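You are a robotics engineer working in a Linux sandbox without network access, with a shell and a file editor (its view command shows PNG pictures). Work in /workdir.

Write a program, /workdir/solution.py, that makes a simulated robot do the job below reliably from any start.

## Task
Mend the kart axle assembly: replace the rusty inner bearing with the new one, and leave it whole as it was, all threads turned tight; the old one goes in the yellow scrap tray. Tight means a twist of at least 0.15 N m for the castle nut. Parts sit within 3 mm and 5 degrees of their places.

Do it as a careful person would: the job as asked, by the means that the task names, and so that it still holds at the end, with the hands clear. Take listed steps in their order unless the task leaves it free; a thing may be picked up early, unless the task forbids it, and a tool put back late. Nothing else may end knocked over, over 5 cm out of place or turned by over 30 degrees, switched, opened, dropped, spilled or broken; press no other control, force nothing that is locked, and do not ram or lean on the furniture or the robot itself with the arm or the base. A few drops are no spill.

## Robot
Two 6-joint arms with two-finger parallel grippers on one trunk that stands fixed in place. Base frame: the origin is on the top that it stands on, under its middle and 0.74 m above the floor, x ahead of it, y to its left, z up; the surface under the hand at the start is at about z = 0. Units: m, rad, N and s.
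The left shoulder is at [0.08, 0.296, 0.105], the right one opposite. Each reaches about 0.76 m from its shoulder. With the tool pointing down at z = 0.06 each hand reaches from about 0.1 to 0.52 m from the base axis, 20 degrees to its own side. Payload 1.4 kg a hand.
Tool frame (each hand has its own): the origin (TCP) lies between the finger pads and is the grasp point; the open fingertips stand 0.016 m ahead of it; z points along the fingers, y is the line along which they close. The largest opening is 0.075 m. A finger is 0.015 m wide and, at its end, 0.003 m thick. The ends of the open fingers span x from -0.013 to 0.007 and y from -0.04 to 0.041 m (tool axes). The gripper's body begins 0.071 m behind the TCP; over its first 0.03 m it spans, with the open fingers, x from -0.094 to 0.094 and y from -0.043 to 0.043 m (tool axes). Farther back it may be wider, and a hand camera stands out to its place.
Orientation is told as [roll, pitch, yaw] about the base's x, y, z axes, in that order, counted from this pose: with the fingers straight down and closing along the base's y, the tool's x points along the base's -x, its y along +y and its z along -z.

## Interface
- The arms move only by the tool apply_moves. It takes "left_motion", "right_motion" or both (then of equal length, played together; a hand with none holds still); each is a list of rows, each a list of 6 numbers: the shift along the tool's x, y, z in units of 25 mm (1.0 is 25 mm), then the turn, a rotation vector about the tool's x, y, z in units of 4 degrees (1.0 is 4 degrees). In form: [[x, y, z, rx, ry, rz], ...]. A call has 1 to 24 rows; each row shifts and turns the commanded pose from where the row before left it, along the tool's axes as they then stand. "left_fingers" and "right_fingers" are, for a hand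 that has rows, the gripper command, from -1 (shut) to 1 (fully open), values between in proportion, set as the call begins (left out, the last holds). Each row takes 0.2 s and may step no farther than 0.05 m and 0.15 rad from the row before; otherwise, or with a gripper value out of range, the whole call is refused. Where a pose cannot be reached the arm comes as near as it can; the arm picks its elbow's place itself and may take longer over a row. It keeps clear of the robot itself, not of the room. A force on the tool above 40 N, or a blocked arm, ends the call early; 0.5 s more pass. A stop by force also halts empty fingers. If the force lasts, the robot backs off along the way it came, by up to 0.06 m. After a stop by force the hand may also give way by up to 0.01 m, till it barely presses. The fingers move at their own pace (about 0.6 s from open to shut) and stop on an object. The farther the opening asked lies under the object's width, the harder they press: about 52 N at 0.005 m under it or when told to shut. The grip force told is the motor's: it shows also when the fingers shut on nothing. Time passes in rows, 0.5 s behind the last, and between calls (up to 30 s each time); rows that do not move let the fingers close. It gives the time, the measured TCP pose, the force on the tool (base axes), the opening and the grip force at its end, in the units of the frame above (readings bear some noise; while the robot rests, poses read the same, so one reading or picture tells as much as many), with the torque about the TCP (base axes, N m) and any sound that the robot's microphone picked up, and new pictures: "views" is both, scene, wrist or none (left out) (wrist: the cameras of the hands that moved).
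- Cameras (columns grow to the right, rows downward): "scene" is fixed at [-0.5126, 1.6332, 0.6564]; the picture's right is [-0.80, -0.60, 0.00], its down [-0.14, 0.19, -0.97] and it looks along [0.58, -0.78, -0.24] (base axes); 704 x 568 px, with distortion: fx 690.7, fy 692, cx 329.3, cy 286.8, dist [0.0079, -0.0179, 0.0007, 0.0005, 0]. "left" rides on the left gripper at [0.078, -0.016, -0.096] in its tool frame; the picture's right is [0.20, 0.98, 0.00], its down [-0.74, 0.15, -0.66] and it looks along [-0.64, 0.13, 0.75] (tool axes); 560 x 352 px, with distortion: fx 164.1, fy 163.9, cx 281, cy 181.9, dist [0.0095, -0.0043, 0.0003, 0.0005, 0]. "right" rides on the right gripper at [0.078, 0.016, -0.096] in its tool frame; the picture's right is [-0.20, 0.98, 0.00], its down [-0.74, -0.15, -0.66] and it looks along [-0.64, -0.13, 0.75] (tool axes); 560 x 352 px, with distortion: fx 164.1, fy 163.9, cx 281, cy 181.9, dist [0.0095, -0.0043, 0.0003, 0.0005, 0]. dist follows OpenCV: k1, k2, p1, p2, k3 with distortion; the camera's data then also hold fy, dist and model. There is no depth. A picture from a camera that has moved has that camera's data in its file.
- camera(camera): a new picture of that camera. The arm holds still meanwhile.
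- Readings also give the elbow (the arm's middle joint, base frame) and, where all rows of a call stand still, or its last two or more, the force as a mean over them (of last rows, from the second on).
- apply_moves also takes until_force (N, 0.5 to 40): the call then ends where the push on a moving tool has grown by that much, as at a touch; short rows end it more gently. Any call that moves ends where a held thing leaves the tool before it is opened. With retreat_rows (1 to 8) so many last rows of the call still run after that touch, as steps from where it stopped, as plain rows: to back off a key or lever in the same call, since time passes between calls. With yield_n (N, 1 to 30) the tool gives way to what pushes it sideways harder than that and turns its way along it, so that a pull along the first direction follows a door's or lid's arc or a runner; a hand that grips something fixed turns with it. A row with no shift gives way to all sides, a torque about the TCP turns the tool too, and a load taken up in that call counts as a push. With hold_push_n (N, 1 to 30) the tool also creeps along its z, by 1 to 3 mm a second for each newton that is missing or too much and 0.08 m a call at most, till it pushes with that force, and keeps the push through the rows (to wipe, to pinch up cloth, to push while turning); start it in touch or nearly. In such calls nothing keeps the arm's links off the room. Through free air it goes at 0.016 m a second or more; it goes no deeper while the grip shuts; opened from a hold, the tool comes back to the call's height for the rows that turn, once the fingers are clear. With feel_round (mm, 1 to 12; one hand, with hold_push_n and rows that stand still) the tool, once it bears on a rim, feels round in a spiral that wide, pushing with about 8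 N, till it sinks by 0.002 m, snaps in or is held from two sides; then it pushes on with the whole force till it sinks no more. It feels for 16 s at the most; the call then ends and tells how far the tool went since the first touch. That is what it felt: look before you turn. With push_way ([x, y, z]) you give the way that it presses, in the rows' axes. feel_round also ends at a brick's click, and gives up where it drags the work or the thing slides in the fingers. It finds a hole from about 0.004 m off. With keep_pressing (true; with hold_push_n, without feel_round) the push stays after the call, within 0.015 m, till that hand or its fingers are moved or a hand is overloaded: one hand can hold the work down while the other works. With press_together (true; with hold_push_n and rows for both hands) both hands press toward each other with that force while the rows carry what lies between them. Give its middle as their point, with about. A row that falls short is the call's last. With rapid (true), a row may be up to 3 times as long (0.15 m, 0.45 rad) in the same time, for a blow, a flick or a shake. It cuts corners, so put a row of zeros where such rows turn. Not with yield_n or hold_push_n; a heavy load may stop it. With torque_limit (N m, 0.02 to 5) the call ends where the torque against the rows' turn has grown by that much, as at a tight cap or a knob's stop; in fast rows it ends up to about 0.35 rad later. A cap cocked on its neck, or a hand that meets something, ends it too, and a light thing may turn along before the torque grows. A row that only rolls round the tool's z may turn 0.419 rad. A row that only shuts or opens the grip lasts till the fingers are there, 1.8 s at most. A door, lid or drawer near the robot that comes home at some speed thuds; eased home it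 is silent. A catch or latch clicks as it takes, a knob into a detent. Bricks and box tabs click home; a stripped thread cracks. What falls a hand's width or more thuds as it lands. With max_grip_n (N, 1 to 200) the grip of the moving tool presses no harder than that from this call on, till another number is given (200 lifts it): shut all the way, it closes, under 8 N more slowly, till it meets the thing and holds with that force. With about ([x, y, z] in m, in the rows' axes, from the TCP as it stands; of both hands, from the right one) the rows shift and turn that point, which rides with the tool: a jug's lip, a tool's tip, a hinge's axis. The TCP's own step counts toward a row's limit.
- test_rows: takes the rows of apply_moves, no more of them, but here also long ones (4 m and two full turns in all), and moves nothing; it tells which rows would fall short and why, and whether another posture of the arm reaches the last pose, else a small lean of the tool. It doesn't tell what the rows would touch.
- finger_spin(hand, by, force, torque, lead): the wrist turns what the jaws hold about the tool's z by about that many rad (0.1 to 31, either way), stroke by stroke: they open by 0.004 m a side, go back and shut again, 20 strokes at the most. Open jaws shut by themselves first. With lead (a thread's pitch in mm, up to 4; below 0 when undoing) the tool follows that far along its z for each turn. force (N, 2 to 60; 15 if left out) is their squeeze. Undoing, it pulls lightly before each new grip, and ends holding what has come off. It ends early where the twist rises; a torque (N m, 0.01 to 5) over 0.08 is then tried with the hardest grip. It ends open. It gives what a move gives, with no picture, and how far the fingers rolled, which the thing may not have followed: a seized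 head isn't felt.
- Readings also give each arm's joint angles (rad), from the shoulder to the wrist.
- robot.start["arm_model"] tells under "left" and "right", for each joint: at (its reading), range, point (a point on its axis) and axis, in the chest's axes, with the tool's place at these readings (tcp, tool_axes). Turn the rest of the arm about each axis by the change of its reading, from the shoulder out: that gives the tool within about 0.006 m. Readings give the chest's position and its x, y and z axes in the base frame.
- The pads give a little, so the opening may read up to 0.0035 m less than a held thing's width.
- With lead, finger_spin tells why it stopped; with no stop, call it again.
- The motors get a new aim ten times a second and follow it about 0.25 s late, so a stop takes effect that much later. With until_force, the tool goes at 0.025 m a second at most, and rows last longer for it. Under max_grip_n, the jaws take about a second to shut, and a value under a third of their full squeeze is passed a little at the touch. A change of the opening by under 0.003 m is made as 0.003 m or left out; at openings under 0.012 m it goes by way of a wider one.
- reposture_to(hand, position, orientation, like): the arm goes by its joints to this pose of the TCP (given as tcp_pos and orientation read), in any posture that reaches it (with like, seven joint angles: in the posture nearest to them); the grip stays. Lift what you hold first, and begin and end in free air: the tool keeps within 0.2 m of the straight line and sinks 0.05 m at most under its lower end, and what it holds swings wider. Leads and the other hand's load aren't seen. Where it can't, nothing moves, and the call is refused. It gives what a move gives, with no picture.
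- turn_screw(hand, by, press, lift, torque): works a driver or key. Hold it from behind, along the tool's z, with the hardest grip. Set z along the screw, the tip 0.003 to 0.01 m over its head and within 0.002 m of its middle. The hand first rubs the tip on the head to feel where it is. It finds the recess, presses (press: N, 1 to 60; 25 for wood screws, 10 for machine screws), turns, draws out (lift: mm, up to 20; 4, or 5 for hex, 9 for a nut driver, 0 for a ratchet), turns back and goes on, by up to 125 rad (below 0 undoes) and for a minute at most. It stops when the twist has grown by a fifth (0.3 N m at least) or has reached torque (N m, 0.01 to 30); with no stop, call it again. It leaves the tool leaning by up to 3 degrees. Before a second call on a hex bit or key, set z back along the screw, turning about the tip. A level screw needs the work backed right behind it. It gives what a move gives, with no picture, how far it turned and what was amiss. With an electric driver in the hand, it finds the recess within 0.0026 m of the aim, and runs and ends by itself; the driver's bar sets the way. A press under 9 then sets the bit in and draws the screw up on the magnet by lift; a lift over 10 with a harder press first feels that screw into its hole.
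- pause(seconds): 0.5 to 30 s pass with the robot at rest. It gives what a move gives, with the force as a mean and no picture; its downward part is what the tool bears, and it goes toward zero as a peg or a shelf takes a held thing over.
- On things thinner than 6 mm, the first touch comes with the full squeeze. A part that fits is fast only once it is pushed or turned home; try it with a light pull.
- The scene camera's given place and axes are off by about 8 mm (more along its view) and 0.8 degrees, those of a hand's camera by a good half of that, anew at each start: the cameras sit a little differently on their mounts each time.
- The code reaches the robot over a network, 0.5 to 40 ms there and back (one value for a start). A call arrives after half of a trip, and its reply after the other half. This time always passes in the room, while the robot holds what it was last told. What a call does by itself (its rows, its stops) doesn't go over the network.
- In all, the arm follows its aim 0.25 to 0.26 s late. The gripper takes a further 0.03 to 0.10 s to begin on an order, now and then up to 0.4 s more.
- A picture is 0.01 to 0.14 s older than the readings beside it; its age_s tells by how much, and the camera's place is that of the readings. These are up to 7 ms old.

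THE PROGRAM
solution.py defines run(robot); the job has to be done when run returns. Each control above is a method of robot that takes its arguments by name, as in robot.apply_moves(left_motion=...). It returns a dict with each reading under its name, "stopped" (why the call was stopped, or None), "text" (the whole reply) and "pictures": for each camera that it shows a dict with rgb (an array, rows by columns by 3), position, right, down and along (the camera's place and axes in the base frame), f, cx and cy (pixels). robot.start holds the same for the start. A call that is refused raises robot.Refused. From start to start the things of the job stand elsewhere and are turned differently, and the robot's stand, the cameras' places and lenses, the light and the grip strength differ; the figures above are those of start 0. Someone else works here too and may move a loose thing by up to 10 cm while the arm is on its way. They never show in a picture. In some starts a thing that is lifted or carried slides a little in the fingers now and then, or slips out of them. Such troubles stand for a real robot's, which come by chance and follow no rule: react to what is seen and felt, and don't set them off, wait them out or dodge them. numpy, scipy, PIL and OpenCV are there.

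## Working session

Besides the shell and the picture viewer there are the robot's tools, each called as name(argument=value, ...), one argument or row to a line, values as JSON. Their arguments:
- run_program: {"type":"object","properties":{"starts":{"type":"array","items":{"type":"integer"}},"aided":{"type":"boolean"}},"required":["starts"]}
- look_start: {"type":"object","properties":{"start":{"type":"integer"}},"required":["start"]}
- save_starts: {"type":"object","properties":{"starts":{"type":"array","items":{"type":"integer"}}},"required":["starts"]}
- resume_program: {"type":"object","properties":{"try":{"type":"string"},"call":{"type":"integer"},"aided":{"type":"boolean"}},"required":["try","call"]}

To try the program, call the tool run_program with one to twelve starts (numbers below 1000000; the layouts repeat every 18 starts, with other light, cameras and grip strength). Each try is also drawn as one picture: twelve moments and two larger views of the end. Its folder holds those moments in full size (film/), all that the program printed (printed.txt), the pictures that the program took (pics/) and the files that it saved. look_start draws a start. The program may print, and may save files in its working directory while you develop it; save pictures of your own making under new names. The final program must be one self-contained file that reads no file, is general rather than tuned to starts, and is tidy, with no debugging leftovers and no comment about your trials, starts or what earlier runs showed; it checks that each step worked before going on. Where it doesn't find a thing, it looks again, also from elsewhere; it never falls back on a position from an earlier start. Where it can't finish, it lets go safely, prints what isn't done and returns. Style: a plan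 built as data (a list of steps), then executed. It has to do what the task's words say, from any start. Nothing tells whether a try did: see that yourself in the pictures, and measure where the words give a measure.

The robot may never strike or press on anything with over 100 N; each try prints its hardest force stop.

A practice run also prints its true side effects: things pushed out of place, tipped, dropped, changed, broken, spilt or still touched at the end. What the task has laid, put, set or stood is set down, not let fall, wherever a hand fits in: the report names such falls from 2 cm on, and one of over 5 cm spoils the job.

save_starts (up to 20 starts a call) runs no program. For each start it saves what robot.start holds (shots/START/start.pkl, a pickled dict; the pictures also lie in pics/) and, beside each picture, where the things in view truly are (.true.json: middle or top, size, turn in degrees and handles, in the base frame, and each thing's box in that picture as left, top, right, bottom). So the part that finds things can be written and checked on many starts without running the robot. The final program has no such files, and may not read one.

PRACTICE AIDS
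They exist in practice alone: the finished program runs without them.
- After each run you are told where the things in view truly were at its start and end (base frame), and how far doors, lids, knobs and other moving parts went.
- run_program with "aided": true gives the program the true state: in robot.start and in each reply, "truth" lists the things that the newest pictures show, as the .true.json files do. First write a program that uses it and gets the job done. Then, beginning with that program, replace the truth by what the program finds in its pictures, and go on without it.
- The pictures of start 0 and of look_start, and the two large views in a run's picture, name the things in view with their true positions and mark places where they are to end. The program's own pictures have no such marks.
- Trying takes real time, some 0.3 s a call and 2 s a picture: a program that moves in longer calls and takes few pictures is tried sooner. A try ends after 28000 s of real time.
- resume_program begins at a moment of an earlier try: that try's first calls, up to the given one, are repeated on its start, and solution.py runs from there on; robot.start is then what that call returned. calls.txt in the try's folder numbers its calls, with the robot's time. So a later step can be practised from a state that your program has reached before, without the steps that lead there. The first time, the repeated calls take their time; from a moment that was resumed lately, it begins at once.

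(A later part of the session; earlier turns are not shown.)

```bash
cd /workdir && cat dev/p4.py
```

```text
# ---------------------------------------------------------------- what is where

TABLE = lattice(0.35, 0.01, *FLAT)


class Bench:
    """What is known of the things on the table."""

    def __init__(self):
        self.turn = 0.0         # of the base plate
        self.mounted = [OLD, SPACER, HUB, OUTER, COLLAR, NUT, CAP]
        self.lying = {}         # where the other parts were last known to be
        self.laid = {}          # the hand, yaw and lean with which they were set down, if they have not stirred
        self.undone = 0.0       # how far the nut is up its thread
        self.flats = 0.0        # a yaw at which the jaws meet the nut's flats
        self.studs = 0.0        # the bearing of the hub's studs as they were found
        self.tray, self.tray_share = None, 0.0
        self.bare = np.zeros(len(TABLE))    # how much more often each cell showed wood than something unknown
        self.heaps = []         # the unknown things, as thin drums

    def seat(self, part):
        return UP * (part.seat + (self.undone if part is NUT else 0.0))

    def top(self):
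        return max([AXLE_TIP] + [self.seat(part)[2] + part.height for part in self.mounted])

    def drums(self, *ignored):
        """The axle, the parts, the tray and the base plate as upright drums."""
        places = {**{part: self.seat(part) for part in self.mounted}, **self.lying}
        drums = AXLE + [drum for part, place in places.items() if part not in ignored for drum in part.drums(place)]
        if self.tray is not None and "tray" not in ignored:
            drums += [(*(0.55 * self.tray.mean(0) + 0.45 * corner)[:2], 0.04, 0, TRAY_TOP) for corner in self.tray]
        if "plate" not in ignored:
            tiles = (np.mgrid[:4, :4].reshape(2, -1).T - 1.5) * PLATE_HALF / 2 @ spin(UP * self.turn).T[:2, :2]
            drums += [(*tile, 0.022, 0, PLATE_TOP) for tile in tiles]
        return drums

    def outline(self, eye):
        return stand_outline(eye, self.turn, self.drums("plate"), HUB in self.mounted)

    def put(self, part, point):
        """Notes that a part lies on the table at a point or, without one, that it is on the axle."""
        self.remove(part)
        if point is None:
            self.mounted.append(part)
        else:
            self.lying[part] = at(point, 0.0)

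    def remove(self, part):
        self.mounted = [other for other in self.mounted if other is not part]
        self.lying.pop(part, None)
        self.laid.pop(part, None)

    def note_part(self, view, part):
        """Looks for a part in a picture; tells whether it was found."""
        hint = self.lying.get(part)
        found = find_part(view, part, self.drums(part, "tray") if part is OLD else self.drums(part), self.heaps, hint)
        if found is not None and not (part in self.laid and np.linalg.norm(found - hint) < 0.0035):
            self.put(part, found)
        return found is not None

    def note_tray(self, view):
        """Looks for the tray in a picture; tells whether it was seen well."""
        share, corners = find_tray(view, self.drums("tray", OLD))
        if max(0.3, min(self.tray_share, 0.7)) < share < 1.2:
            self.tray, self.tray_share = corners, share
            return share > 0.7
        return False

    def note_unknown(self, views, robot_drums):
        """Maps what is neither wood nor a known thing, and takes it to be heaps with steep sides."""
        self.bare = np.zeros(len(TABLE))
        for view in views:
            pixels = view.project(TABLE)
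            seen = view.shows(pixels) & ~hidden(view.pose.p, TABLE, self.drums() + robot_drums, 0.008)
            self.bare += seen * (2 * view.sample(view.coloured("wood"), pixels[None])[0] - 1)
        unknown = binary_opening((self.bare < -1.5).reshape(math.isqrt(len(TABLE)), -1), np.ones((2, 2)))
        depths = distance_transform_edt(unknown, 0.01).ravel()
        self.heaps = [(*cell[:2], 0.002, 0, min(0.015 + 2.5 * depth, 0.27)) for cell, depth in zip(TABLE, depths) if depth]

    def is_bare(self, point, radius):
        distance = np.linalg.norm(TABLE - point, axis=1)
        return (self.bare[distance < radius + 0.005] > 0).mean() > 0.9 and (self.bare[distance < 0.065] < 0).mean() < 0.06

    def is_in_tray(self, part):
        return part in self.lying and cv2.pointPolygonTest(np.float32(self.tray[:, :2]), tuple(self.lying[part][:2]), True) > 0.01


# ---------------------------------------------------------------- the job

# Places from which the base plate is measured: ahead of the axle, inward of it, height, yaw and lean.
VIEWPOINTS = [(-0.06, 0, 0.19, 0, 0.25), (0.01, 0, 0.19, 0, 0.3), (-0.02, 0.08, 0.17, -0.6, 0.15), (-0.02, -0.08, 0.17, 0.7, 0.15),
              (-0.09, -0.09, 0.06, 0, 0.3), (-0.09, 0, 0.12, 0, 0), (0, 0, 0.17, 0, 0.35)]
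# Places from which the table is searched, and the place of an idle hand: distance from the foot, inward bearing, height, lean.
LOOKOUTS = [(0.21, 0.8, 0.22, 0.15), (0.21, 0.45, 0.22, 0.1), (0.21, 1.15, 0.22, 0.1), (0.32, 0.45, 0.19, 0.3), (0.33, 0.95, 0.19, 0.3)]
REST = (0.2, 0.0, 0.33, 0.9)
# Turns of the hand away from the line to its foot, best first.
TURNS = [0, 0.3, -0.3, 0.6, -0.6, 0.9, -0.9, 1.2, -1.2, 1.5, -1.5]
# Leans with which a part is merely shifted on the table.
ANY_LEANS = [0.3, 0.0, 0.55]
SIXTH = math.pi / 3


class Job:
    """The steps of the repair. Each can be begun again after a mishap."""

    def __init__(self, robot):
        self.hands = [Hand(robot, "right"), Hand(robot, "left")]    # the one nearer the axle first
        self.hand = None
        self.bench = Bench()
        self.reserved = np.zeros((0, 3))    # room that parked parts have to leave free
        self.survey = []                    # the first pictures of the table
        self.missing = None                 # a part that is lost and not yet found again

    # Getting about

    def robot_drums(self):
        right, left = (hand.foot() for hand in self.hands)
        mast = (right + left) / 2 - [0.06, 0, 0]
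        return [(*right[:2], 0.055, 0, 0.15), (*left[:2], 0.055, 0, 0.15), (*mast[:2], 0.05, 0, 0.05), (*mast[:2], 0.04, 0, 0.095),
                (mast[0] - 0.015, mast[1], 0.022, 0, 1.0)]

    def swing(self, goal, opening=None):
        """Swings the hand about its foot toward a pose, high enough to clear all that is known."""
        hand, drums = self.hand, np.array(self.bench.drums() + self.bench.heaps)
        start, end = hand.polar(hand.pose()), hand.polar(goal)
        way = np.linspace(start, end, 2 + int(np.linalg.norm((end - start) * [1, 0.33, 1, 0.16, 0.16]) / 0.02))
        width = max(hand.width, opening or 0.0)
        heights = [stop[2] + overlap(hand.bulk(hand.posed(*stop), width), drums, 0.015) for stop in way]
        highs = maximum_filter1d(heights, 3)
        way[:, 2] = np.minimum(np.maximum.accumulate(highs), np.maximum.accumulate(highs[::-1])[::-1])
        poses = [hand.posed(*stop) for stop in way] + [Pose(at(goal.p, heights[-1]), goal.R)]
        hand.bias, hand.snapped = np.r_[UP * np.clip(-hand.lag(), 0.0, 0.012), 0, 0, 0], False
        hand.move(*map(hand.stretched, poses), opening=opening)

    def travel(self, goal, opening=None):
        self.swing(goal, opening)
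        if math.hypot(*goal.minus(self.hand.pose())[:2]) > 0.03:
            raise Mishap("the arm was stopped on its way")

    def stand_at(self, place):
        distance, inward, z, lean = place
        self.swing(self.hand.posed(distance, inward * self.hand.inward, z, 0.0, lean), OPEN)

    def rest(self):
        self.stand_at(LOOKOUTS[0])
        self.stand_at(REST)
        self.hand = None

    def wake(self, hand):
        """Makes this the working hand."""
        if self.hand is not hand:
            if self.hand:
                self.rest()
            self.hand = hand
            self.stand_at(LOOKOUTS[0])

    def use(self, hand):
        self.wake(hand)
        if not hand.calibrated:
            self.calibrate()

    def has_room(self, hand, pose, part, *ignored):
        """Whether a hand, opened for a part, can come down to a pose."""
        points, above = hand_points(pose, part.gap), pose.shifted(UP * 0.06)
        return (not overlap(points, self.bench.drums(part, *ignored) + self.robot_drums() + self.bench.heaps, 0.006)
                and not hand.has_spurned(pose) and hand.reaches(pose, above)
                and (hand is not self.hand or hand.is_allowed(above, pose)))

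    # Looking

    def calibrate(self):
        """Measures the working hand against the base plate from several sides."""
        hand, views = self.hand, []
        for ahead, inward, z, turn, lean in VIEWPOINTS:
            yaw = hand.radial(ORIGIN)
            point = ahead * heading(yaw) + inward * hand.inward * heading(yaw + math.pi / 2) + z * UP
            place = hand.polar(Pose(point, aim(yaw + turn * hand.inward, lean)))
            pose = hand.posed(max(place[0], 0.21), *place[1:])
            if overlap(hand_points(pose, OPEN), self.robot_drums(), 0.005):
                continue
            self.swing(pose, OPEN)
            if not hand.seat_known:
                hand.learn_seat()
            view = hand.picture()
            if hand.sight(view, self.bench.outline) or (not views and self.find_turn(view)):
                views.append(view)
        if len(views) < 4 or not hand.seat_known:
            hand.forget(hand.calibration.origin.p)
            raise Mishap("the base plate was not seen well enough")
        hand.calibrated = True
        return views

    def find_turn(self, view):
        """Tries the base plate at other angles, unless a hand has measured it already."""
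        if not any(hand.calibrated for hand in self.hands):
            for self.bench.turn in np.radians([15, -15, 30, -30, 45, 0]):
                if self.hand.sight(view, self.bench.outline):
                    return True
        return False

    def views_of_table(self, hint=None):
        """Pictures from above a place, then from ever more places, by either hand."""
        for hand in sorted(self.hands, key=lambda hand: hand is not self.hand):
            self.use(hand)
            if hint is not None:
                distance, radial = hand.polar(Pose(hint))[:2]
                for aside in (0.0, 0.25, -0.25):
                    inward = np.clip(radial * hand.inward + aside, 0.3, 1.3)
                    self.stand_at((np.clip(distance - 0.02, 0.21, 0.42), inward, 0.16, 0.15))
                    yield hand.picture()
            for place in LOOKOUTS:
                self.stand_at(place)
                yield hand.picture()

    def locate(self, part):
        """Searches for a part; one that was lost at the axle may be on it."""
        hint = self.bench.lying.get(part)
        at_axle = hint is not None and np.linalg.norm(hint) < 0.05
        if at_axle and (self.feels_on_axle(part) if part is COLLAR else self.sees_on_axle(part)):
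            self.bench.put(part, None)
        elif not any(self.bench.note_part(view, part) for view in self.views_of_table(hint)):
            if not at_axle:
                raise Mishap(f"the {part.name} was not found") if hint is None else Lost(part, hint)
            self.bench.put(part, None)

    def sees_on_axle(self, part):
        self.swing(self.hand.stretched(grasp(ORIGIN, AXLE_TIP + 0.035, self.hand.radial(ORIGIN), 0.3)))
        return shows_on_axle(self.sight(), part, self.bench.seat(part))

    def feels_on_axle(self, part):
        lean = self.use_for_axle(self.axle_leans(part))
        hand, yaw = self.hand, self.hand.radial(ORIGIN)
        self.hover_over_axle(part, yaw, lean)
        with suppress(Mishap):
            self.grip_on_axle(part, yaw, lean)
        felt = hand.load and hand.let_go()
        self.withdraw()
        return bool(felt)

    def locate_tray(self):
        hint = None if self.bench.tray is None else self.bench.tray.mean(0)
        self.bench.tray_share = 0.0
        if not any(self.bench.note_tray(view) for view in self.views_of_table(hint)):
            raise Mishap("the scrap tray was not found")

    # Choosing how to hold and where to put

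    def nut_swing(self, hand, lean):
        """The two yaws between which a hand can work the nut, if there are any."""
        radial = hand.radial(ORIGIN)
        for span in (2 * SIXTH, SIXTH):
            for low in sorted(self.bench.flats + SIXTH * np.arange(-4, 4), key=lambda low: abs(low + span / 2 - radial))[:2]:
                poses = [grasp(ORIGIN, z, yaw, lean) for z in (NUT.seat, AXLE_TIP + 0.02) for yaw in (low, low + span / 2, low + span)]
                if hand.reaches(*poses) and not any(overlap(hand_points(pose, NUT.gap), self.robot_drums(), 0.01) for pose in poses):
                    return low, low + span
        return None

    def axle_leans(self, part):
        """For each hand that can take a part off the axle and put it on, the leans with which it can."""
        leans = {}
        for hand, lean in product(self.hands, part.lean + np.arange(0, 0.65 - part.lean, 0.1)):
            poses = [grasp(ORIGIN, z + part.hold, hand.radial(ORIGIN), lean) for z in (part.seat, AXLE_TIP + 0.03)]
            if self.nut_swing(hand, lean) if part is NUT else hand.reaches(*poses):
                leans.setdefault(hand, []).append(lean)
        return leans or {self.hands[0]: [part.lean]}

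    def choose_grip(self, part, point, leans, *ignored):
        """A hand, a yaw and one of that hand's leans with room at a point of the table, if there are any."""
        grips = [grip for grip in [self.bench.laid.get(part)] if grip and grip[0] in leans]
        for hand in leans:
            grips += [(hand, hand.radial(point) + turn, lean) for turn, lean in product(TURNS, leans[hand])]
        for hand, yaw, lean in grips:
            if self.has_room(hand, grasp(point, point[2] + part.hold, yaw, lean), part, *ignored):
                return hand, yaw, lean
        return None

    def tray_spot(self):
        return at(self.bench.tray.mean(0), TRAY_FLOOR)

    def free_spot(self):
        """A place near the axle where the hand can set its load down, and the hand's yaw there."""
        hand, load, drums = self.hand, self.hand.load, self.bench.drums()
        spots = [spot for spot in lattice(0.3, 0.02, *FLAT) if spot[0] < 0.125 and 0.2 < np.linalg.norm(spot - hand.foot()) < 0.48
                 and 0.1 < hand.radial(spot) * hand.inward < 1.5 and self.bench.is_bare(spot, load.part.radius)
                 and not overlap(spot + circle(load.part.radius, 0.0, 20), drums, 0.02)
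                 and not overlap(self.reserved, load.part.drums(spot), 0.015)]
        choices = [(spot, turn) for spot in spots for turn in TURNS[:7]]
        for spot, turn in sorted(choices, key=lambda choice: np.linalg.norm(choice[0]) + 0.07 * abs(choice[1])):
            pose = load.tool(spot, hand.radial(spot) + turn)
            if not overlap(hand_points(pose, load.part.gap), drums, 0.012) and self.has_room(hand, pose, load.part):
< truncated lines 294-389 >
..."
        lean = self.use_for_axle(leans)
        hand, yaw = self.hand, self.hand.radial(ORIGIN)
        if part is NUT:
            yaw = self.unscrew(lean)
        else:
            self.hover_over_axle(part, yaw, lean)
            self.grip_on_axle(part, yaw, lean)
        self.bench.remove(part)
        clear = hand.load.tool(UP * (self.bench.top() + 0.022), yaw)
        hand.bias[2] = 0.0
        hand.move(clear, step=0.007)
        if clear.p[2] - hand.pose().p[2] > 0.02:
            hand.move(hand.pose())
            self.bench.put(hand.let_go(), None)
            raise Mishap(f"the {part.name} does not come off")

    def grip_on_axle(self, part, yaw, lean):
        """Grips the topmost part; for the thin collar the fingertips feel for the bearing under it first."""
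        hand, depth = self.hand, 0.007 * (part is COLLAR)
        pose = grasp(ORIGIN, part.seat + part.hold, yaw, lean)
        hand.go(grasp(ORIGIN, part.seat + part.height + 0.006, yaw, lean), 0.0015, 3)
        left = hand.lower(pose.shifted(-UP * depth)) - depth
        if left > 0.004:
            raise Mishap(f"the fingers met something above the {part.name}")
        hand.trim(pose.shifted(UP * (left if depth else max(left, 0.0))), 0.0007, 4)
        hand.take(part, self.bench.seat(part) + UP * (left + part.hold) * bool(depth))

    def offer(self, seat, yaw, slack=0.004):
        """Lowers the load over the axle to a seat, feeling round wherever it is stopped short; gives its offset there."""
        hand, load, offset = self.hand, self.hand.load, ORIGIN
        self.travel(load.tool(UP * (self.bench.top() + 0.018), yaw))
        hand.go(load.tool(UP * (self.bench.top() + 0.006), yaw), 0.0008, 5)
        for _ in range(4):
            left = hand.lower(load.tool(offset + UP * (seat - 0.006), yaw)) - 0.006
            if left < slack:
                return offset
            if not hand.feel_round(offset + UP * (seat + left), yaw):
                break
            offset = at(hand.load_place(), 0.0)
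        hand.move(load.tool(UP * (self.bench.top() + 0.022), yaw), step=0.007)
        raise Mishap(f"the {load.part.name} does not go on")

    def withdraw(self):
        self.hand.rise(self.bench.top() + 0.04 - self.hand.pose().p[2])

    def leave_on_axle(self, part):
        """Takes the open hand away and looks whether the part has stayed."""
        self.bench.put(part, None)
        self.withdraw()
        if not shows_on_axle(self.sight(), part, self.bench.seat(part)):
            self.bench.put(part, ORIGIN)
            self.locate(part)
        if part not in self.bench.mounted:
            raise Mishap(f"the {part.name} did not stay on the axle")

    # The castle nut

    def nut_pose(self, yaw, lean, pull=0.0):
        return grasp(ORIGIN, NUT.seat + max(NUT.hold, self.bench.undone - 0.001) + pull, yaw, lean)

    def stroke(self, start, end, lean, pull=0.0, step=0.14, **options):
        """Turns the hand about the axle."""
        yaws = np.linspace(start, end, 1 + math.ceil(abs(end - start) / step))[1:]
        return self.hand.move(*(self.nut_pose(yaw, lean, pull) for yaw in yaws), **options)

    def grip_nut(self, lean, end):
        """Turns the open jaws to one end of their swing and grips the nut by its flats; gives the swing."""
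        hand, widths = self.hand, []
        swing = self.nut_swing(hand, lean) or (self.bench.flats, self.bench.flats + SIXTH)
        inward = (swing[1 - end] - swing[end]) / abs(swing[1] - swing[0])
        for yaw in swing[end] + inward * SIXTH * np.arange(3) / 3:
            self.close_on_nut(yaw, lean)
            if not widths and hand.width < NUT.width + 0.0008:
                return swing
            widths.append(hand.width * np.exp(6j * yaw))
            hand.let_go()
        self.bench.flats = np.angle(-sum(widths)) / 6
        swing = self.nut_swing(hand, lean) or (self.bench.flats, self.bench.flats + SIXTH)
        self.close_on_nut(swing[end], lean)
        return swing

    def close_on_nut(self, yaw, lean):
        hand = self.hand
        self.stroke(attitude(hand.pose())[0], yaw, lean)
        hand.trim(self.nut_pose(yaw, lean), 0.001, 2)
        hand.take(NUT, self.bench.seat(NUT))

    def nut_is_loose(self, yaw, lean):
        """Pulls lightly at the nut."""
        hand = self.hand
        before = hand.pose().p[2]
        hand.move(self.nut_pose(yaw, lean, 0.011), step=0.005)
        if hand.pose().p[2] - before > 0.0035:
            return True
        hand.move(self.nut_pose(yaw, lean), step=0.01)
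        return False

    def unscrew(self, lean):
        """Turns the nut till it comes off; gives the yaw at which the hand holds it."""
        hand, bench = self.hand, self.bench
        swing = self.nut_swing(hand, lean)
        if swing is None:
            raise Mishap("no hand can turn the castle nut")
        self.hover_over_axle(NUT, swing[0], lean)
        hand.go(self.nut_pose(swing[0], lean), 0.001, 3)
        turned = 0.0
        while turned < 9 * math.tau:
            low, high = self.grip_nut(lean, 0)
            self.stroke(low, high + 0.01, lean, 0.002)
            turned += high - low
            bench.undone = min(THREAD, bench.undone + PITCH * (high - low) / math.tau)
            if bench.undone > THREAD - 0.0011 and self.nut_is_loose(high, lean):
                bench.undone = THREAD
                return high
            hand.let_go()
        raise Mishap("the castle nut does not come off")

    def screw_on(self):
        """Sets the nut on its thread and turns it till it is tight."""
        hand, bench, lean = self.hand, self.bench, self.hand.load.lean
        low, high = self.nut_swing(hand, lean) or (bench.flats, bench.flats + SIXTH)
        self.offer(NUT.seat + THREAD, high, 0.0025)
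        bench.undone, travel = THREAD, 0.0
        bench.put(NUT, None)
        while travel < THREAD + 2.5 * PITCH:
            ran = self.stroke(high, low, lean, -0.002, 0.05 if bench.undone < 0.0016 else 0.14, torque_limit=0.3)
            yaw = attitude(hand.pose())[0]
            travel += PITCH * (high - yaw) / math.tau
            bench.undone = max(0.0, THREAD - travel)
            tight = not ran and self.tighten(yaw, lean)
            hand.move(self.nut_pose(attitude(hand.pose())[0], lean))
            hand.let_go()
            if tight and bench.undone < 0.002:
                bench.undone = 0.0
                return
            if tight:
                raise Mishap("the castle nut jams before it is down")
            low, high = self.grip_nut(lean, 1)
        raise Mishap("the castle nut does not get tight")

    def tighten(self, yaw, lean):
        """Twists on by degrees; tells whether the nut holds against a firm twist."""
        for twist in np.radians(np.arange(1, 9)):
            self.hand.move(self.nut_pose(yaw - twist, lean))
            if self.hand.reading("ft_torque")[2] > 0.5:
                return True
        return False

    # The steps

    def draw_back(self):
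        """Takes both hands toward the trunk, away from what stands beside them."""
        for self.hand in self.hands:
            pose = self.hand.pose()
            self.hand.move(pose.shifted(-0.07 * unit(at(pose.p, 0.0))))
            self.hand.move(self.hand.posed(0.21, 0.3 * self.hand.inward, 0.21, 0.0, 0.25))
        self.hand = None

    def find_assembly(self):
        """Finds the hub, gives it to the nearer hand and measures that hand against it."""
        self.bench = Bench()
        for hand in self.hands:
            hand.forget(ORIGIN)
        for place in LOOKOUTS[:3]:
            sightings = []
            for self.hand in self.hands:
                self.stand_at(place)
                sightings += [(self.hand, point) for point in candidates(self.hand.picture(), HUB, HUB.seat)[:1]]
            if sightings:
                break
        else:
            raise Mishap("the hub was not found")
        main, hub = min(sightings, key=lambda seen: np.linalg.norm(seen[1] - seen[0].foot()))
        self.hands.sort(key=lambda hand: hand is not main)
        for hand in self.hands:
            hand.forget(-hub)
        self.hand = self.hands[1]
        self.rest()
        self.wake(main)
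        self.survey = self.calibrate()
        self.hands[1].forget(at(main.foot() - main.chain.points[0], 0.0))
        self.bench.flats = self.bench.turn
        self.bench.studs = find_studs(self.survey, self.bench.drums())

    def find_supplies(self):
        """Finds the new bearing and the tray, and keeps the hands' room at both free of parked parts."""
        bench = self.bench
        for view in self.survey:
            bench.note_tray(view)
        any(bench.note_part(view, NEW) for view in self.survey)
        bench.note_unknown(self.survey, self.robot_drums())
        if NEW not in bench.lying:
            self.locate(NEW)
        if bench.tray is None:
            self.locate_tray()
        bench.note_unknown(self.survey, self.robot_drums())
        self.use(self.hands[0])
        for part, point, ignored in ((NEW, bench.lying[NEW], ()), (OLD, self.tray_spot(), ("tray",))):
            grip = self.choose_grip(part, point, self.axle_leans(part), *bench.mounted, *ignored)
            if grip:
                self.reserved = np.vstack([self.reserved, hand_points(grasp(point, point[2], *grip[1:]), part.gap)])

    def fetch(self, part, leans=None):
        """Gets a part into a hand, with a fresh grip."""
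        if self.hand.load:
            self.park()
        take = self.take_off if part in self.bench.mounted else self.pick_up
        take(part, leans or self.axle_leans(part))

    def set_aside(self, part):
        if part in self.bench.mounted:
            self.fetch(part)
        if self.hand.load:
            self.park()

    def scrap(self, part):
        bench = self.bench
        if not bench.is_in_tray(part):
            leans = self.axle_leans(part)
            grip = self.choose_grip(part, self.tray_spot(), leans, "tray")
            self.fetch(part, grip and {grip[0]: [lean for lean in leans[grip[0]] if lean >= grip[2]]})
            self.carry_to_tray()
        if not bench.is_in_tray(part):
            raise Mishap(f"the {part.name} is not in the tray")
        bench.remove(part)

    def carry_to_tray(self):
        """Takes a fresh look at the tray and stands the load in its middle."""
        hand = self.hand
        for back in (0.05, 0.09, 0.02):
            spot = self.tray_spot()
            self.travel(hand.load.tool(spot - back * heading(hand.radial(spot)) + UP * 0.08, hand.radial(spot)))
            if self.bench.note_tray(hand.picture()):
                return self.set_down(self.tray_spot(), hand.radial(self.tray_spot()))
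        self.park()
        self.locate_tray()
        raise Mishap("the scrap tray was not where it had been")

    def mount(self, part):
        self.fetch(part)
        self.offer(part.seat, self.hand.radial(ORIGIN))
        self.leave_on_axle(self.hand.let_go())

    def align(self, part):
        """Turns the hub back on the axle till its studs stand as they did."""
        lean = self.use_for_axle(self.axle_leans(part))
        hand, yaw = self.hand, self.hand.radial(ORIGIN)
        for tolerance in np.radians([1.8, 2.2, 2.6, 3, 3.5, 4]):
            studs = find_studs([self.hover_over_axle(part, yaw, lean)], self.bench.drums())
            turned = sum(other.turned[part] for other in self.hands)
            error = np.clip(math.remainder(self.bench.studs + turned - studs, math.pi / 2) - turned, -0.7, 0.7)
            if abs(error) < tolerance:
                return
            self.grip_on_axle(part, yaw - error / 2, lean)
            hand.go(Pose(ORIGIN, spin(UP * error)) * hand.pose(), 0.001, 3)
            hand.let_go()
            self.withdraw()
        raise Mishap("the hub does not stand as it did")

    def screw(self, part):
        self.fetch(part)
        self.screw_on()
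        self.leave_on_axle(part)

    def press(self, part):
        self.fetch(part)
        hand, yaw = self.hand, self.hand.radial(ORIGIN)
        offset = self.offer(part.seat, yaw)
        if not hand.snapped:
            hand.lower(hand.load.tool(offset + UP * (part.seat - 0.006), yaw), 0.046)
        if not hand.snapped:
            raise Mishap(f"the {part.name} does not snap home")
        self.leave_on_axle(hand.let_go())

    def lift_clear(self):
        hand = self.hand
        if hand.load and hand.load.part in self.bench.mounted:
            hand.let_go()
        point = hand.pose().p
        if math.hypot(*point[:2]) < 0.03:
            self.withdraw()
        elif point[2] < 0.12:
            hand.rise(0.04)

    def recover(self, problem):
        """Lifts the hand clear after a mishap, and searches for a part that is lost."""
        if isinstance(problem, Lost):
            self.bench.put(problem.part, problem.place)
            self.missing = problem.part
        if self.hand:
            self.lift_clear()
        if self.missing:
            self.locate(self.missing)
            self.missing = None

    def stand_down(self):
        """Sets down what is still held and takes the hand away."""
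        if self.hand:
            self.lift_clear()
            if self.hand.load:
                self.park()
            self.rest()


PLAN = [
    ("draw the hands back", Job.draw_back),
    ("find the axle assembly", Job.find_assembly),
    ("find the new bearing and the scrap tray", Job.find_supplies),
    ("pull off the dust cap", Job.set_aside, CAP),
    ("unscrew the castle nut", Job.set_aside, NUT),
    ("lift off the collar", Job.set_aside, COLLAR),
    ("lift out the outer bearing", Job.set_aside, OUTER),
    ("lift off the hub", Job.set_aside, HUB),
    ("lift off the spacer", Job.set_aside, SPACER),
    ("put the rusty bearing in the scrap tray", Job.scrap, OLD),
    ("fit the new bearing", Job.mount, NEW),
    ("fit the spacer", Job.mount, SPACER),
    ("fit the hub", Job.mount, HUB),
    ("turn the hub as it was", Job.align, HUB),
    ("fit the outer bearing", Job.mount, OUTER),
    ("fit the collar", Job.mount, COLLAR),
    ("screw the castle nut tight", Job.screw, NUT),
    ("press on the dust cap", Job.press, CAP),
    ("take the hands clear", Job.stand_down),
]


def attempt(job, robot, action, *arguments):
    """Does a step, again after a mishap; gives None or what went wrong last."""
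    problem = None
    for _ in range(6):
        try:
            if problem:
                job.recover(problem)
            action(job, *arguments)
            return None
        except (Mishap, robot.Refused) as error:
            problem = error
    return problem


def run(robot):
    job = Job(robot)
    for index, (_, action, *arguments) in enumerate(PLAN):
        problem = attempt(job, robot, action, *arguments)
        if problem:
            attempt(job, robot, Job.stand_down)
            print(f"Stopped: {problem}. Not done: " + "; ".join(step[0] for step in PLAN[index:]))
            return
```

```bash
cd /workdir && sed -n 285,395p dev/p4.py; cat dev/dbg.py; cat dev/x3.py dev/x4.py; cat tmp/ed.py tmp/lib.py tmp/summ.py
```

```text
        hand, load, drums = self.hand, self.hand.load, self.bench.drums()
        spots = [spot for spot in lattice(0.3, 0.02, *FLAT) if spot[0] < 0.125 and 0.2 < np.linalg.norm(spot - hand.foot()) < 0.48
                 and 0.1 < hand.radial(spot) * hand.inward < 1.5 and self.bench.is_bare(spot, load.part.radius)
                 and not overlap(spot + circle(load.part.radius, 0.0, 20), drums, 0.02)
                 and not overlap(self.reserved, load.part.drums(spot), 0.015)]
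        choices = [(spot, turn) for spot in spots for turn in TURNS[:7]]
        for spot, turn in sorted(choices, key=lambda choice: np.linalg.norm(choice[0]) + 0.07 * abs(choice[1])):
            pose = load.tool(spot, hand.radial(spot) + turn)
            if not overlap(hand_points(pose, load.part.gap), drums, 0.012) and self.has_room(hand, pose, load.part):
                return spot, hand.radial(spot) + turn
        raise Mishap(f"there is no free place for the {load.part.name}")

    # Taking and setting down

    def pick_up(self, part, leans):
        """Takes a part from the table; where the given leans have no room, it or a neighbour is shifted first."""
        lying = self.bench.lying
        for _ in range(3):
            if self.lift(part, leans):
                return
            nearest = sorted(lying, key=lambda other: np.linalg.norm(lying[other] - lying[part]))[:3]
            shifted = next((other for other in nearest if self.lift(other, dict.fromkeys(self.hands, ANY_LEANS))), None)
            if shifted is None:
                break
            self.park()
            self.bench.laid.pop(shifted, None)
        for hand in self.hands:
            hand.spurned.clear()
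        raise Mishap(f"no hand has room for the {part.name}")

    def lift(self, part, leans):
        """Lifts a part after a close look at it, or a second look from elsewhere; tells whether there was room."""
        bench, confirmed = self.bench, False
        for _ in range(8):
            point = bench.lying[part]
            grip = self.choose_grip(part, point, leans)
            if grip is None:
                return False
            hand, yaw, lean = grip
            if hand is not self.hand or not hand.calibrated:
                self.use(hand)
                continue
            hand.spurned.append(grasp(point, part.hold, yaw, lean))
            self.travel(grasp(point, part.height + 0.04, yaw, lean), part.gap)
            seen = bench.note_part(hand.picture(), part)
            if (seen or confirmed) and np.linalg.norm(bench.lying[part] - point) < 0.006:
                self.close_on(part, bench.lying[part], yaw, lean)
                hand.spurned.pop()
                return True
            hand.spurned.pop()
            if not seen:
                self.locate(part)
                confirmed = np.linalg.norm(bench.lying[part] - point) < 0.006
        raise Mishap(f"the {part.name} could not be approached")

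    def close_on(self, part, point, yaw, lean):
        """Grips a part on the table; for a flat one the fingertips feel for the table first."""
        hand, flat = self.hand, part.hold < 0.003
        pose = grasp(point, 0.0 if flat else part.hold, yaw, lean)
        hand.go(grasp(point, part.height + 0.005, yaw, lean), 0.001)
        depth = 0.007 * flat
        left = hand.lower(pose.shifted(-UP * depth)) - depth
        if left > 0.0045:
            raise Mishap(f"the fingers met something beside the {part.name}")
        table = left * flat
        hand.trim(pose.shifted(UP * left), tries=4)
        hand.take(part, at(point, table))
        self.bench.remove(part)
        hand.rise(0.025, 0.01)

    def set_down(self, point, yaw):
        """Stands the load on the table or in the tray, lets go and looks whether it stands there."""
        hand, load, part = self.hand, self.hand.load, self.hand.load.part
        hand.spurned.append(load.tool(point, yaw))
        self.travel(load.tool(point + UP * 0.035, yaw))
        hand.go(load.tool(point + UP * 0.022, yaw), 0.002, 3)
        if hand.lower(load.tool(point - UP * 0.01, yaw)) > 0.024:
            raise Mishap(f"the {part.name} met something on the way down")
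        hand.spurned.pop()
        self.bench.put(part, hand.load_place())
        self.bench.laid[part] = hand, yaw, load.lean
        hand.let_go()
        hand.rise(part.height - part.hold + 0.04)
        if not self.bench.note_part(hand.picture(), part):
            raise Lost(part, point)

    def park(self):
        self.set_down(*self.free_spot())

    def hover_over_axle(self, part, yaw, lean):
        self.travel(grasp(ORIGIN, self.bench.top() + 0.02, yaw, lean), part.gap)
        return self.sight()

    def sight(self):
        view = self.hand.picture()
        self.hand.sight(view, self.bench.outline)
        return view

    def use_for_axle(self, leans):
        """Makes the first of these hands the working one; gives its best lean."""
        self.use(next(iter(leans)))
        return leans[self.hand][0]

    def take_off(self, part, leans):
        """Takes the topmost part off the axle."""
        lean = self.use_for_axle(leans)
        hand, yaw = self.hand, self.hand.radial(ORIGIN)
        if part is NUT:
            yaw = self.unscrew(lean)
        else:
            self.hover_over_axle(part, yaw, lean)


import pickle, time as _time, functools, traceback
np.set_printoptions(suppress=True, linewidth=200)
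def mm(v): return np.round(np.asarray(v)*1000,1)
def dg(v): return np.round(np.degrees(v),1)
_LOGF=open('trace.txt','w'); _N=[0]; SHOTS=[]; _STACK=[]; _T=[0.0]; _JOB=[None]
def note(*a): print('#',*a,file=_LOGF,flush=True)
def _show(a):
    if isinstance(a,Part): return a.name
    if isinstance(a,Hand): return a.side
    if isinstance(a,Pose): return f'P{mm(a.p)}{dg(attitude(a))}'
    if isinstance(a,np.ndarray): return str(mm(a)) if a.size<=3 else f'arr{mm(a.mean(0))}'
    if isinstance(a,(float,np.floating)): return str(round(float(a),4))
    if isinstance(a,tuple): return '('+','.join(map(_show,a))+')'
    if isinstance(a,list): return f'list{len(a)}'
    if isinstance(a,View): return f'view{getattr(a,"n","")}'
    if isinstance(a,dict): return ''.join(h.side[0] for h in a)
    if callable(a): return ''
    return str(a)
_call=Hand.call
def _traced(self, control, **a):
    r=_call(self, control, **a); _N[0]+=1; _T[0]=r.get('time',0)
    if control!='camera':
        e=self.read_pose().minus(self.command); p=self.pose()
        extra=[l for l in r['text'].split('\n') if not l.startswith(('left_','right_','time','chest','head','truth','pictures','stops so far')) and 'joints allow' not in l]
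        print(_N[0],self.side[0],r['time'],'at',mm(p.p),dg(attitude(p)),'lag',mm(e[:3]),dg(e[3:]),'F',self.reading('force'),'Tz',self.reading('ft_torque')[2],'w',round(self.width*1000,1),'rows',len(a.get(self.side+'_motion',[])),' | '.join(extra)[:300],file=_LOGF,flush=True)
    else: print(_N[0],self.side[0],'picture',file=_LOGF,flush=True)
    return r
Hand.call=_traced
_picture=Hand.picture
def _kept(self):
    v=_picture(self); v.truth=self.reply.get('truth'); v.n=_N[0]
    b=_JOB[0].bench if _JOB[0] else None
    v.rec=dict(n=v.n,side=self.side,rgb=v.image.astype(np.uint8),K=v.K,dist=v.dist,p=v.pose.p,R=v.pose.R,truth=v.truth,blocked=np.packbits(v.blocked),width=self.width,tag='/'.join(_STACK),drums=b and b.drums(),lying=b and {k.name:x for k,x in b.lying.items()})
    SHOTS.append(v.rec); return v
Hand.picture=_kept
_place=Hand.place
def _placed(self,view):
    _place(self,view)
    if hasattr(view,'rec'): view.rec.update(p=view.pose.p,R=view.pose.R)
Hand.place=_placed
def _wrap(owner,name,stack=False):
    f=owner[name] if isinstance(owner,dict) else getattr(owner,name)
    @functools.wraps(f)
    def g(*a,**k):
        args=' '.join(_show(x) for x in (a if isinstance(owner,dict) else a[1:]))
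        if stack: _STACK.append(f'{name} {args}'[:32].strip()); note('>'*len(_STACK),name,args)
        try: r=f(*a,**k)
        except Exception as e:
            note('!!',name,args,repr(e)); raise
        finally:
            if stack: _STACK.pop()
        if not stack or r is not None: note('  =',name,args,'->',_show(r))
        return r
    if isinstance(owner,dict): owner[name]=g
    else: setattr(owner,name,g)
for _n in 'calibrate locate locate_tray pick_up lift close_on set_down park take_off unscrew screw_on recover rest leave_on_axle align'.split(): _wrap(Job,_n,True)
for _n in 'choose_grip free_spot tighten nut_is_loose'.split(): _wrap(Job,_n)
for _n in 'lower is_allowed feel_round'.split(): _wrap(Hand,_n)
_fs=fit_stand
def fit_stand(view,*a):
    r=_fs(view,*a); note('  stand share',round(r[0],2)); return r
_fse=fit_seat
def fit_seat(*a):
    r=_fse(*a); note('  seat share',round(r[0],2)); return r
_fp=find_part
def find_part(view,part,covers,solids,hint=None):
    r=_fp(view,part,covers,solids,hint)
    note('  find',part.name,'view',view.n,'hint',_show(hint),'->',_show(r),'' if r is None else round(float(agreement(view,part,Pose(r),np.zeros((1,3)),0.04,covers)[0]),2)); return r
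_ft=find_tray
def find_tray(view,covers):
    r=_ft(view,covers); note('  tray view',view.n,round(r[0],2),_show(r[1])); return r
def _extra(job,tag):
    _STACK.append(tag); v=job.hand.picture(); _STACK.pop(); h=job.hand
    v.rec.update(tool=(h.pose().p,h.pose().R),offset=h.load and h.load.offset,held=h.load and h.load.part.name)
_soa=shows_on_axle
def shows_on_axle(view,part,seat):
    pose,s=fit_part(view,part,Pose(seat),0.002,FLAT,[] if part in (NUT,CAP) else [(0,0,0.006,OLD.seat,AXLE_TIP)]); note('* on%.2f'%(s+colour_share(view,part,pose))); return _soa(view,part,seat)
_fst=find_studs
def find_studs(*a):
    r=_fst(*a); note('* studs%.1f'%math.degrees(r)); return r
_of=Job.offer
def _of2(self,seat,yaw,*a):
    self.travel(self.hand.load.tool(UP*(self.bench.top()+0.018),yaw)); _extra(self,'held'); return _of(self,seat,yaw,*a)
Job.offer=_of2
_attempt=attempt
def attempt(job,robot,action,*arguments):
    _JOB[0]=job; name=' '.join([action.__name__]+[_show(a) for a in arguments]); note('=====',name)
    if STOP_AT and name.startswith(STOP_AT): raise KeyboardInterrupt
    def logged(job,*a):
        try: action(job,*a)
        except Exception as e:
            print(f'[{_T[0]:.0f}s #{_N[0]}] {name}: {e!r}'); note('!!!!',name,repr(e)); raise
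    return _attempt(job,robot,logged,*arguments)
_run=run
def run(robot):
    try: _run(robot)
    except KeyboardInterrupt: pass
    except Exception: print(traceback.format_exc()[-1200:])
    finally:
        print(f'end {_T[0]:.0f}s calls {_N[0]} cpu {_time.process_time():.0f}',[ (h.side[0],h.calibrated) for h in _JOB[0].hands])
        pickle.dump(dict(shots=SHOTS,bare=_JOB[0].bench.bare),open('shots.pkl','wb'))

# forced drops: each listed (part, where) is let go once, after a lift of 30..45 mm, in the middle of the motion
import random
_rng=random.Random(); _pending=set(DROPS); _from={}
_take=Hand.take
def _take2(self,part,point):
    _take(self,part,point); self.drop=None
    key=(part.name,'axle' if np.hypot(*point[:2])<0.01 else 'table')
    if key in _pending and not (part is NUT and key[1]=='axle' and _JOB[0].bench.undone<THREAD-0.002): self.drop=(key,self.read_pose().p[2]+_rng.uniform(*LIFT.get(key,(0.03,0.045))))
Hand.take=_take2
_pr=Hand.play_rows
def _pr2(self,rows,opening=None,**o):
    if self.load and getattr(self,'drop',None) and opening is None and self.load.part not in _JOB[0].bench.mounted:
        key,z=self.drop; pose=self.command; zs=[]
        for r in rows[::-1]:
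            zs.append(pose.p[2]); pose=pose*Pose(np.array(r[:3])*0.025,spin(np.radians(np.array(r[3:])*4))).inverse()
        zs=zs[::-1]; k=next((i for i,a in enumerate(zs) if a>z),None)
        if k is not None:
            _pending.discard(key); self.drop=None; w=self.width; load=self.load
            if k: _pr(self,rows[:k],**o)
            self.call('apply_moves',**{self.side+'_motion':rows[k:k+3],self.side+'_fingers':min(1,2*(w+0.006)/OPEN-1)})
            self.call('apply_moves',**{self.side+'_motion':[[0.0]*6]*4})
            v=self.picture(); t=[t for t in v.truth or [] if t['name'].split()[-1]==load.part.name.split()[-1] or load.part.name.split()[0] in t['name']]
            print('DROP',key,f'#{_N[0]}',mm(self.load_place()),[(x['name'][:12],x['centre'],x.get('tilt')) for x in t if 'centre' in x and 'leaflet' not in x['name'] and load.part.name.split()[0] in x['name']])
            self.command=self.read_pose()
            return _pr(self,[[0.0]*6],0.0)
    return _pr(self,rows,opening,**o)
Hand.play_rows=_pr2

# forced: the first choice of grip for each part on the table finds no room; the hub is taken with a large turn
_cg=Job.choose_grip; _denied=set()
def _cg2(self,part,point,leans,*ignored):
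    if not ignored and part not in _denied:
        _denied.add(part); print('deny',part.name,f'#{_N[0]}'); 
        if part in (NEW,NUT,OUTER): _only[0]=self.hands[1]
        return None
    if _only[0] and len(leans)==2 and leans[self.hands[0]] is ANY_LEANS:
        g=_cg(self,part,point,{_only[0]:ANY_LEANS},*ignored)
        if g: return g
    if not(len(leans)==2 and leans[self.hands[0]] is ANY_LEANS): _only[0]=None
    if part is HUB:
        keep=TURNS[:]; TURNS.reverse(); self.bench.laid.pop(part,None)
        try: return _cg(self,part,point,leans,*ignored)
        finally: TURNS[:]=keep
    return _cg(self,part,point,leans,*ignored)
_only=[None]
Job.choose_grip=_cg2
def sub(path, pairs):
    s=open(path).read()
    for a,b in pairs:
        assert s.count(a)==1,(path,a,s.count(a))
        s=s.replace(a,b)
    open(path,'w').write(s)
def between(path,a,b):
    s=open(path).read(); i=s.index(a); j=s.index(b,i) if b else len(s); return s[i:j]
import pickle
exec(open('dev/clean.py').read())
np.set_printoptions(suppress=True,linewidth=200)
HUBS={0:(.265,-.12),1:(.265,-.07),2:(.315,.03),5:(.315,.03),11:(.315,.03),3:(.165,-.07),4:(.315,-.07),10:(.315,-.07),6:(.215,-.02),7:(.315,-.12),14:(.315,-.12),8:(.315,-.02),9:(.215,.03),12:(.215,.03),13:(.265,-.02),15:(.265,.03),16:(.215,-.12),17:(.315,.08)}
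def hub_of(run): return at(HUBS[int(run.split('start')[1])%18],0)
CACHE={}
def load(run):
    if run in CACHE: return CACHE[run]
    out=[]; d=pickle.load(open(f'runs/{run}/shots.pkl','rb'))
    for s in d['shots']:
        v=View.__new__(View); v.image=s['rgb'].astype(np.float32); v.K=s['K']; v.dist=s['dist']; v.pose=v.given=Pose(s['p'],s['R'])
        v.blocked=np.unpackbits(s['blocked']).reshape(v.image.shape[:2]); v.known_slopes={}; v.rec=s
        for k in ('truth','width','tag','n','drums','lying','side'): setattr(v,k,s[k])
        v.H=hub_of(run); v.run=run; out.append(v)
    CACHE[run]=out; return out
def shot(run,n): return next(v for v in load(run) if v.n==n)
def bgr(v): return np.ascontiguousarray((255*(v.image[:,:,::-1]/255)**0.7).astype(np.uint8))
def rect(v,xy,z0,z1,w=0.03,S=6,grid=True):
    d=unit(at(xy,0)-at(v.pose.p,0)); s=np.cross(d,UP)
    U,Z=np.meshgrid(np.arange(-w*1000*S,w*1000*S)/S/1000,np.arange(z1*1000*S,z0*1000*S,-1)/S/1000)
    P=at(xy,0)+U[...,None]*s+Z[...,None]*UP
    g=v.project(P).astype(np.float32)
    im=cv2.remap(bgr(v),g[...,0],g[...,1],cv2.INTER_CUBIC)
    if grid:
        for z in np.arange(np.ceil(z0*100),z1*100):
            y=int((z1-z/100)*1000*S); cv2.putText(im,str(int(z*10)),(2,y),0,0.4,(0,255,255),1)
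            for u in np.arange(-w*1000,w*1000,5): cv2.circle(im,(int((u+w*1000)*S),y),1,(0,255,0),-1)
    return im
def plan(v,xy,z,w=0.07,S=3):
    U,V=np.meshgrid(np.arange(-w*1000*S,w*1000*S)/S/1000,np.arange(-w*1000*S,w*1000*S)/S/1000)
    g=v.project(at(xy,z)+np.dstack([-V,-U,0*U])).astype(np.float32)
    return cv2.remap(bgr(v),g[...,0],g[...,1],cv2.INTER_CUBIC)
NAMES={'dust cap':CAP,'castle nut':NUT,'axle collar':COLLAR,'flanged outer bearing':OUTER,'kart hub':HUB,'bearing spacer tube':SPACER,'rusty inner bearing':OLD,'new bearing':NEW}
PARTS={p.name:p for p in NAMES.values()}
def truths(v):
    return {NAMES[t['name']]:(at(np.array(t['centre'])-v.H,t['foot_top_z'][0]),t) for t in v.truth or [] if t['name'] in NAMES and 'centre' in t}
def overlay(v,part,pose,w=45,S=3,label=''):
    P,_=part.outline(pose.inverse()(v.pose.p)); px=v.project(pose(P)); c=np.clip(px.mean(0),0,[559,351]).astype(int)
    im=cv2.copyMakeBorder(bgr(v),w,w,w,w,0)[c[1]:c[1]+2*w,c[0]:c[0]+2*w]
    im=cv2.resize(im,None,fx=S,fy=S,interpolation=cv2.INTER_CUBIC)
    for p in px: cv2.circle(im,tuple(((p-c+w+.5)*S).astype(int)),1,(0,255,0),-1)
    cv2.putText(im,label,(3,12),0,0.42,(0,255,255),1); return im
def tile(ims,cols,out='tmp/s.png'):
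    while len(ims)%cols: ims.append(np.zeros_like(ims[0]))
    cv2.imwrite(out,np.vstack([np.hstack(ims[i:i+cols]) for i in range(0,len(ims),cols)]))
import sys,re
for run in sys.argv[1:]:
    print('---',run); cur=None; t=0; n=0; items=[]; t0=0; n0=0
    def flush():
        if cur: print(f'{cur[:22]:22s} #{n0:<4d}{t-t0:4.0f}s',' '.join(items)[:330])
    for l in open(f'runs/{run}/trace.txt'):
        if l.startswith('# ====='): flush(); cur=l[8:].strip(); items=[]; t0=t; n0=n
        elif l[0]!='#':
            w=l.split(); n=int(w[0])
            if w[2]!='picture': t=float(w[2])
            if 'snap' in l: items.append('SNAP')
            if 'thud' in l: items.append('THUD')
            if 'reach' in l: items.append(f'REACH#{n}')
            if 'stopped' in l: items.append(f'STOP#{n}')
        elif '= lower' in l: items.append('L%.1f'%(float(l.split('->')[1])*1000))
        elif '!!!!' in l: items.append(f'!!#{n}'+l.split('(',1)[1].strip()[:45])
        elif 'stand share' in l: items.append('s'+l.split()[-1])
        elif l.startswith('#   find'):
            m=re.search(r'hint (None|\[.*?\]) -> (None|\[.*?\]) *(\S*)',l); 
            if m[2]=='None': items.append('f-')
            else:
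                p=[float(x) for x in m[2][1:-1].split()]
                if m[1]=='None': items.append(f'f({p[0]:.0f},{p[1]:.0f}){m[3]}')
                else: h=[float(x) for x in m[1][1:-1].split()]; items.append(f'f({p[0]-h[0]:+.1f},{p[1]-h[1]:+.1f}){m[3]}')
        elif '= free_spot' in l: items.append('spot'+re.sub(r' +',' ',l.split('->')[1].strip()))
        elif '= feel_round' in l: items.append('R'+l.split()[-1][0])
        elif '= tighten' in l: items.append('T'+l.split()[-1][0])
        elif '= nut_is_loose' in l: items.append('N'+l.split()[-1][0])
        elif 'tray view' in l and 'find_ass' not in cur: items.append('tray'+' '.join(l.split()[4:7]))
        elif l.startswith('# *'): items.append(l[3:].strip())
    flush()
```

```bash
cd /workdir && cat tmp/t4.py; cat tmp/t5.py; python3 tmp/t5.py | head -60
```

```text
import os; os.environ['OMP_NUM_THREADS']='1'; os.environ['OPENBLAS_NUM_THREADS']='1'
import glob,sys,time
exec(open('tmp/lib.py').read()); cv2.setNumThreads(1)
from multiprocessing import Pool
def work(run):
    out=[]; vs=load(run); known={}
    for v in vs:
        tr=truths(v)
        for p,(pos,t) in tr.items(): known[p]=(pos,t)
        if not any(k in v.tag for k in ('locate','calibrate')) and v.n%7: continue
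        if v.n<12 or 'held' in v.tag: continue
        for part in NAMES.values():
            if part is OLD: continue
            if v.n<40 and part is not NEW: continue
            if part not in known and part is not NEW: continue
            pos=known[part][0] if part in known else next((truths(w)[part][0] for w in vs if part in truths(w)),None)
            if pos is None: continue
            mine=part.drums(v.lying[part.name]) if part.name in v.lying else []
            covers=[d for d in v.drums if d not in mine]
            for g in candidates(v,part,0.0,covers):
                pose,score=fit_part(v,part,Pose(g),0.012,FLAT,covers)
                clear=overlap(pose.p[None],AXLE,0.02)<0.1 and overlap(pose.p[None],covers,0.002)<0.01 and np.linalg.norm(pose.p)>part.radius+0.018
                cs=colour_share(v,part,pose)
                if clear and cs>0.2 and score>0.3:
                    out.append((run,v.n,part.name,float(score),float(cs),float(np.linalg.norm((pose.p-pos)[:2])),float(pos[2]),known.get(part,(0,{'tilt':0}))[1]['tilt'],float(np.linalg.norm(pose.p-v.pose.p)),tuple(np.round(pose.p[:2]*1000))))
    CACHE.clear(); return out
if __name__=='__main__':
    runs=[os.path.basename(p) for p in sorted(glob.glob('runs/02[3456]_*')) if os.path.exists(p+'/shots.pkl')]
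    with Pool(int(sys.argv[1])) as P: R=sum(P.map(work,runs,1),[])
    pickle.dump(R,open('tmp/scores.pkl','wb'))
import pickle,numpy as np,re
np.set_printoptions(precision=2,suppress=True,linewidth=200)
R=pickle.load(open('tmp/scores.pkl','rb'))
skip=set()
for run in {r[0] for r in R}:
    pics=[]
    for l in open(f'runs/{run}/trace.txt'):
        if l.endswith('picture\n'): pics.append(int(l.split()[0]))
        if 'seat share' in l: skip|={(run,n) for n in pics[-3:]}
R=list({(r[0],r[1],r[2],r[9]):r for r in R if (r[0],r[1]) not in skip}.values())
for name in sorted({r[2] for r in R}):
    A=[r for r in R if r[2]==name]
    T=[r for r in A if r[5]<0.008 and r[6]<0.004 and r[7]<10]; F=[r for r in A if r[5]>0.03 or r[6]>0.03]
    best={}
    for r in T: best[r[:2]]=max(best.get(r[:2],0),r[3])
    print(name,'true',len(best),np.percentile(list(best.values()),[2,10,25,50]),'false',len(F),'>0.5:',sum(r[3]>0.5 for r in F),'>0.6:',sum(r[3]>0.6 for r in F))
    seen=set()
    for r in sorted(F,key=lambda r:-r[3]):
        if r[:2] in seen or r[3]<0.5 or len(seen)>(11 if 'nut' in name else 5): continue
        seen.add(r[:2]); print('    ',r[0],r[1],round(r[3],2),'col',round(r[4],2),'err',round(r[5]*1000),'dist',round(r[8],2),[int(x) for x in r[9]])
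castle nut true 177 [0.55 0.62 0.7  0.74] false 25 >0.5: 13 >0.6: 9
     024_start16 439 0.94 col 0.92 err 254 dist 0.27 [130, 3]
     024_start6 415 0.91 col 0.79 err 66 dist 0.27 [3, -98]
     024_start1 431 0.82 col 0.71 err 262 dist 0.28 [132, -82]
     024_start11 578 0.72 col 1.0 err 170 dist 0.27 [-139, -145]
     024_start11 496 0.66 col 0.92 err 183 dist 0.33 [-140, -158]
     024_start11 546 0.66 col 0.95 err 189 dist 0.26 [-142, -164]
     024_start16 434 0.65 col 0.51 err 260 dist 0.21 [137, 5]
collar true 117 [0.76 0.8  0.82 0.86] false 788 >0.5: 21 >0.6: 5
     024_start16 594 0.94 col 0.62 err 249 dist 0.27 [-86, 82]
     024_start1 598 0.85 col 1.0 err 105 dist 0.27 [124, -18]
     026_start52 302 0.78 col 0.68 err 234 dist 0.24 [-127, -28]
     024_start1 614 0.67 col 1.0 err 40 dist 0.25 [97, -87]
     024_start11 496 0.64 col 0.55 err 116 dist 0.26 [-160, -44]
     023_start1 250 0.57 col 0.52 err 123 dist 0.32 [-30, -120]
dust cap true 200 [0.63 0.68 0.73 0.77] false 116 >0.5: 2 >0.6: 1
     024_start16 343 0.62 col 0.67 err 447 dist 0.33 [-397, -32]
     026_start50 624 0.51 col 1.0 err 376 dist 0.46 [95, 306]
hub true 106 [0.59 0.67 0.72 0.77] false 187 >0.5: 0 >0.6: 0
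new bearing true 260 [0.57 0.67 0.81 0.86] false 10 >0.5: 2 >0.6: 0
     026_start52 32 0.52 col 0.2 err 246 dist 0.39 [-228, 199]
     026_start52 22 0.5 col 0.21 err 234 dist 0.39 [-225, 188]
outer bearing true 130 [0.46 0.63 0.74 0.79] false 579 >0.5: 5 >0.6: 0
     024_start1 168 0.56 col 0.54 err 285 dist 0.46 [275, -77]
     026_start49 427 0.56 col 0.65 err 129 dist 0.43 [241, 22]
     024_start16 644 0.55 col 0.7 err 123 dist 0.26 [90, -84]
     023_start1 184 0.53 col 0.58 err 307 dist 0.47 [261, 162]
     023_start9 228 0.51 col 0.63 err 436 dist 0.47 [427, 87]
spacer true 77 [0.71 0.84 0.88 0.89] false 158 >0.5: 34 >0.6: 2
     024_start1 735 0.63 col 0.77 err 128 dist 0.25 [-124, -32]
     026_start53 320 0.6 col 0.43 err 153 dist 0.32 [83, 45]
     025_start40 518 0.59 col 0.58 err 115 dist 0.25 [-14, -114]
     026_start49 333 0.59 col 0.55 err 153 dist 0.28 [-73, -91]
     024_start6 671 0.58 col 0.82 err 135 dist 0.26 [-69, -115]
     024_start16 700 0.57 col 0.7 err 124 dist 0.25 [-121, 25]
```

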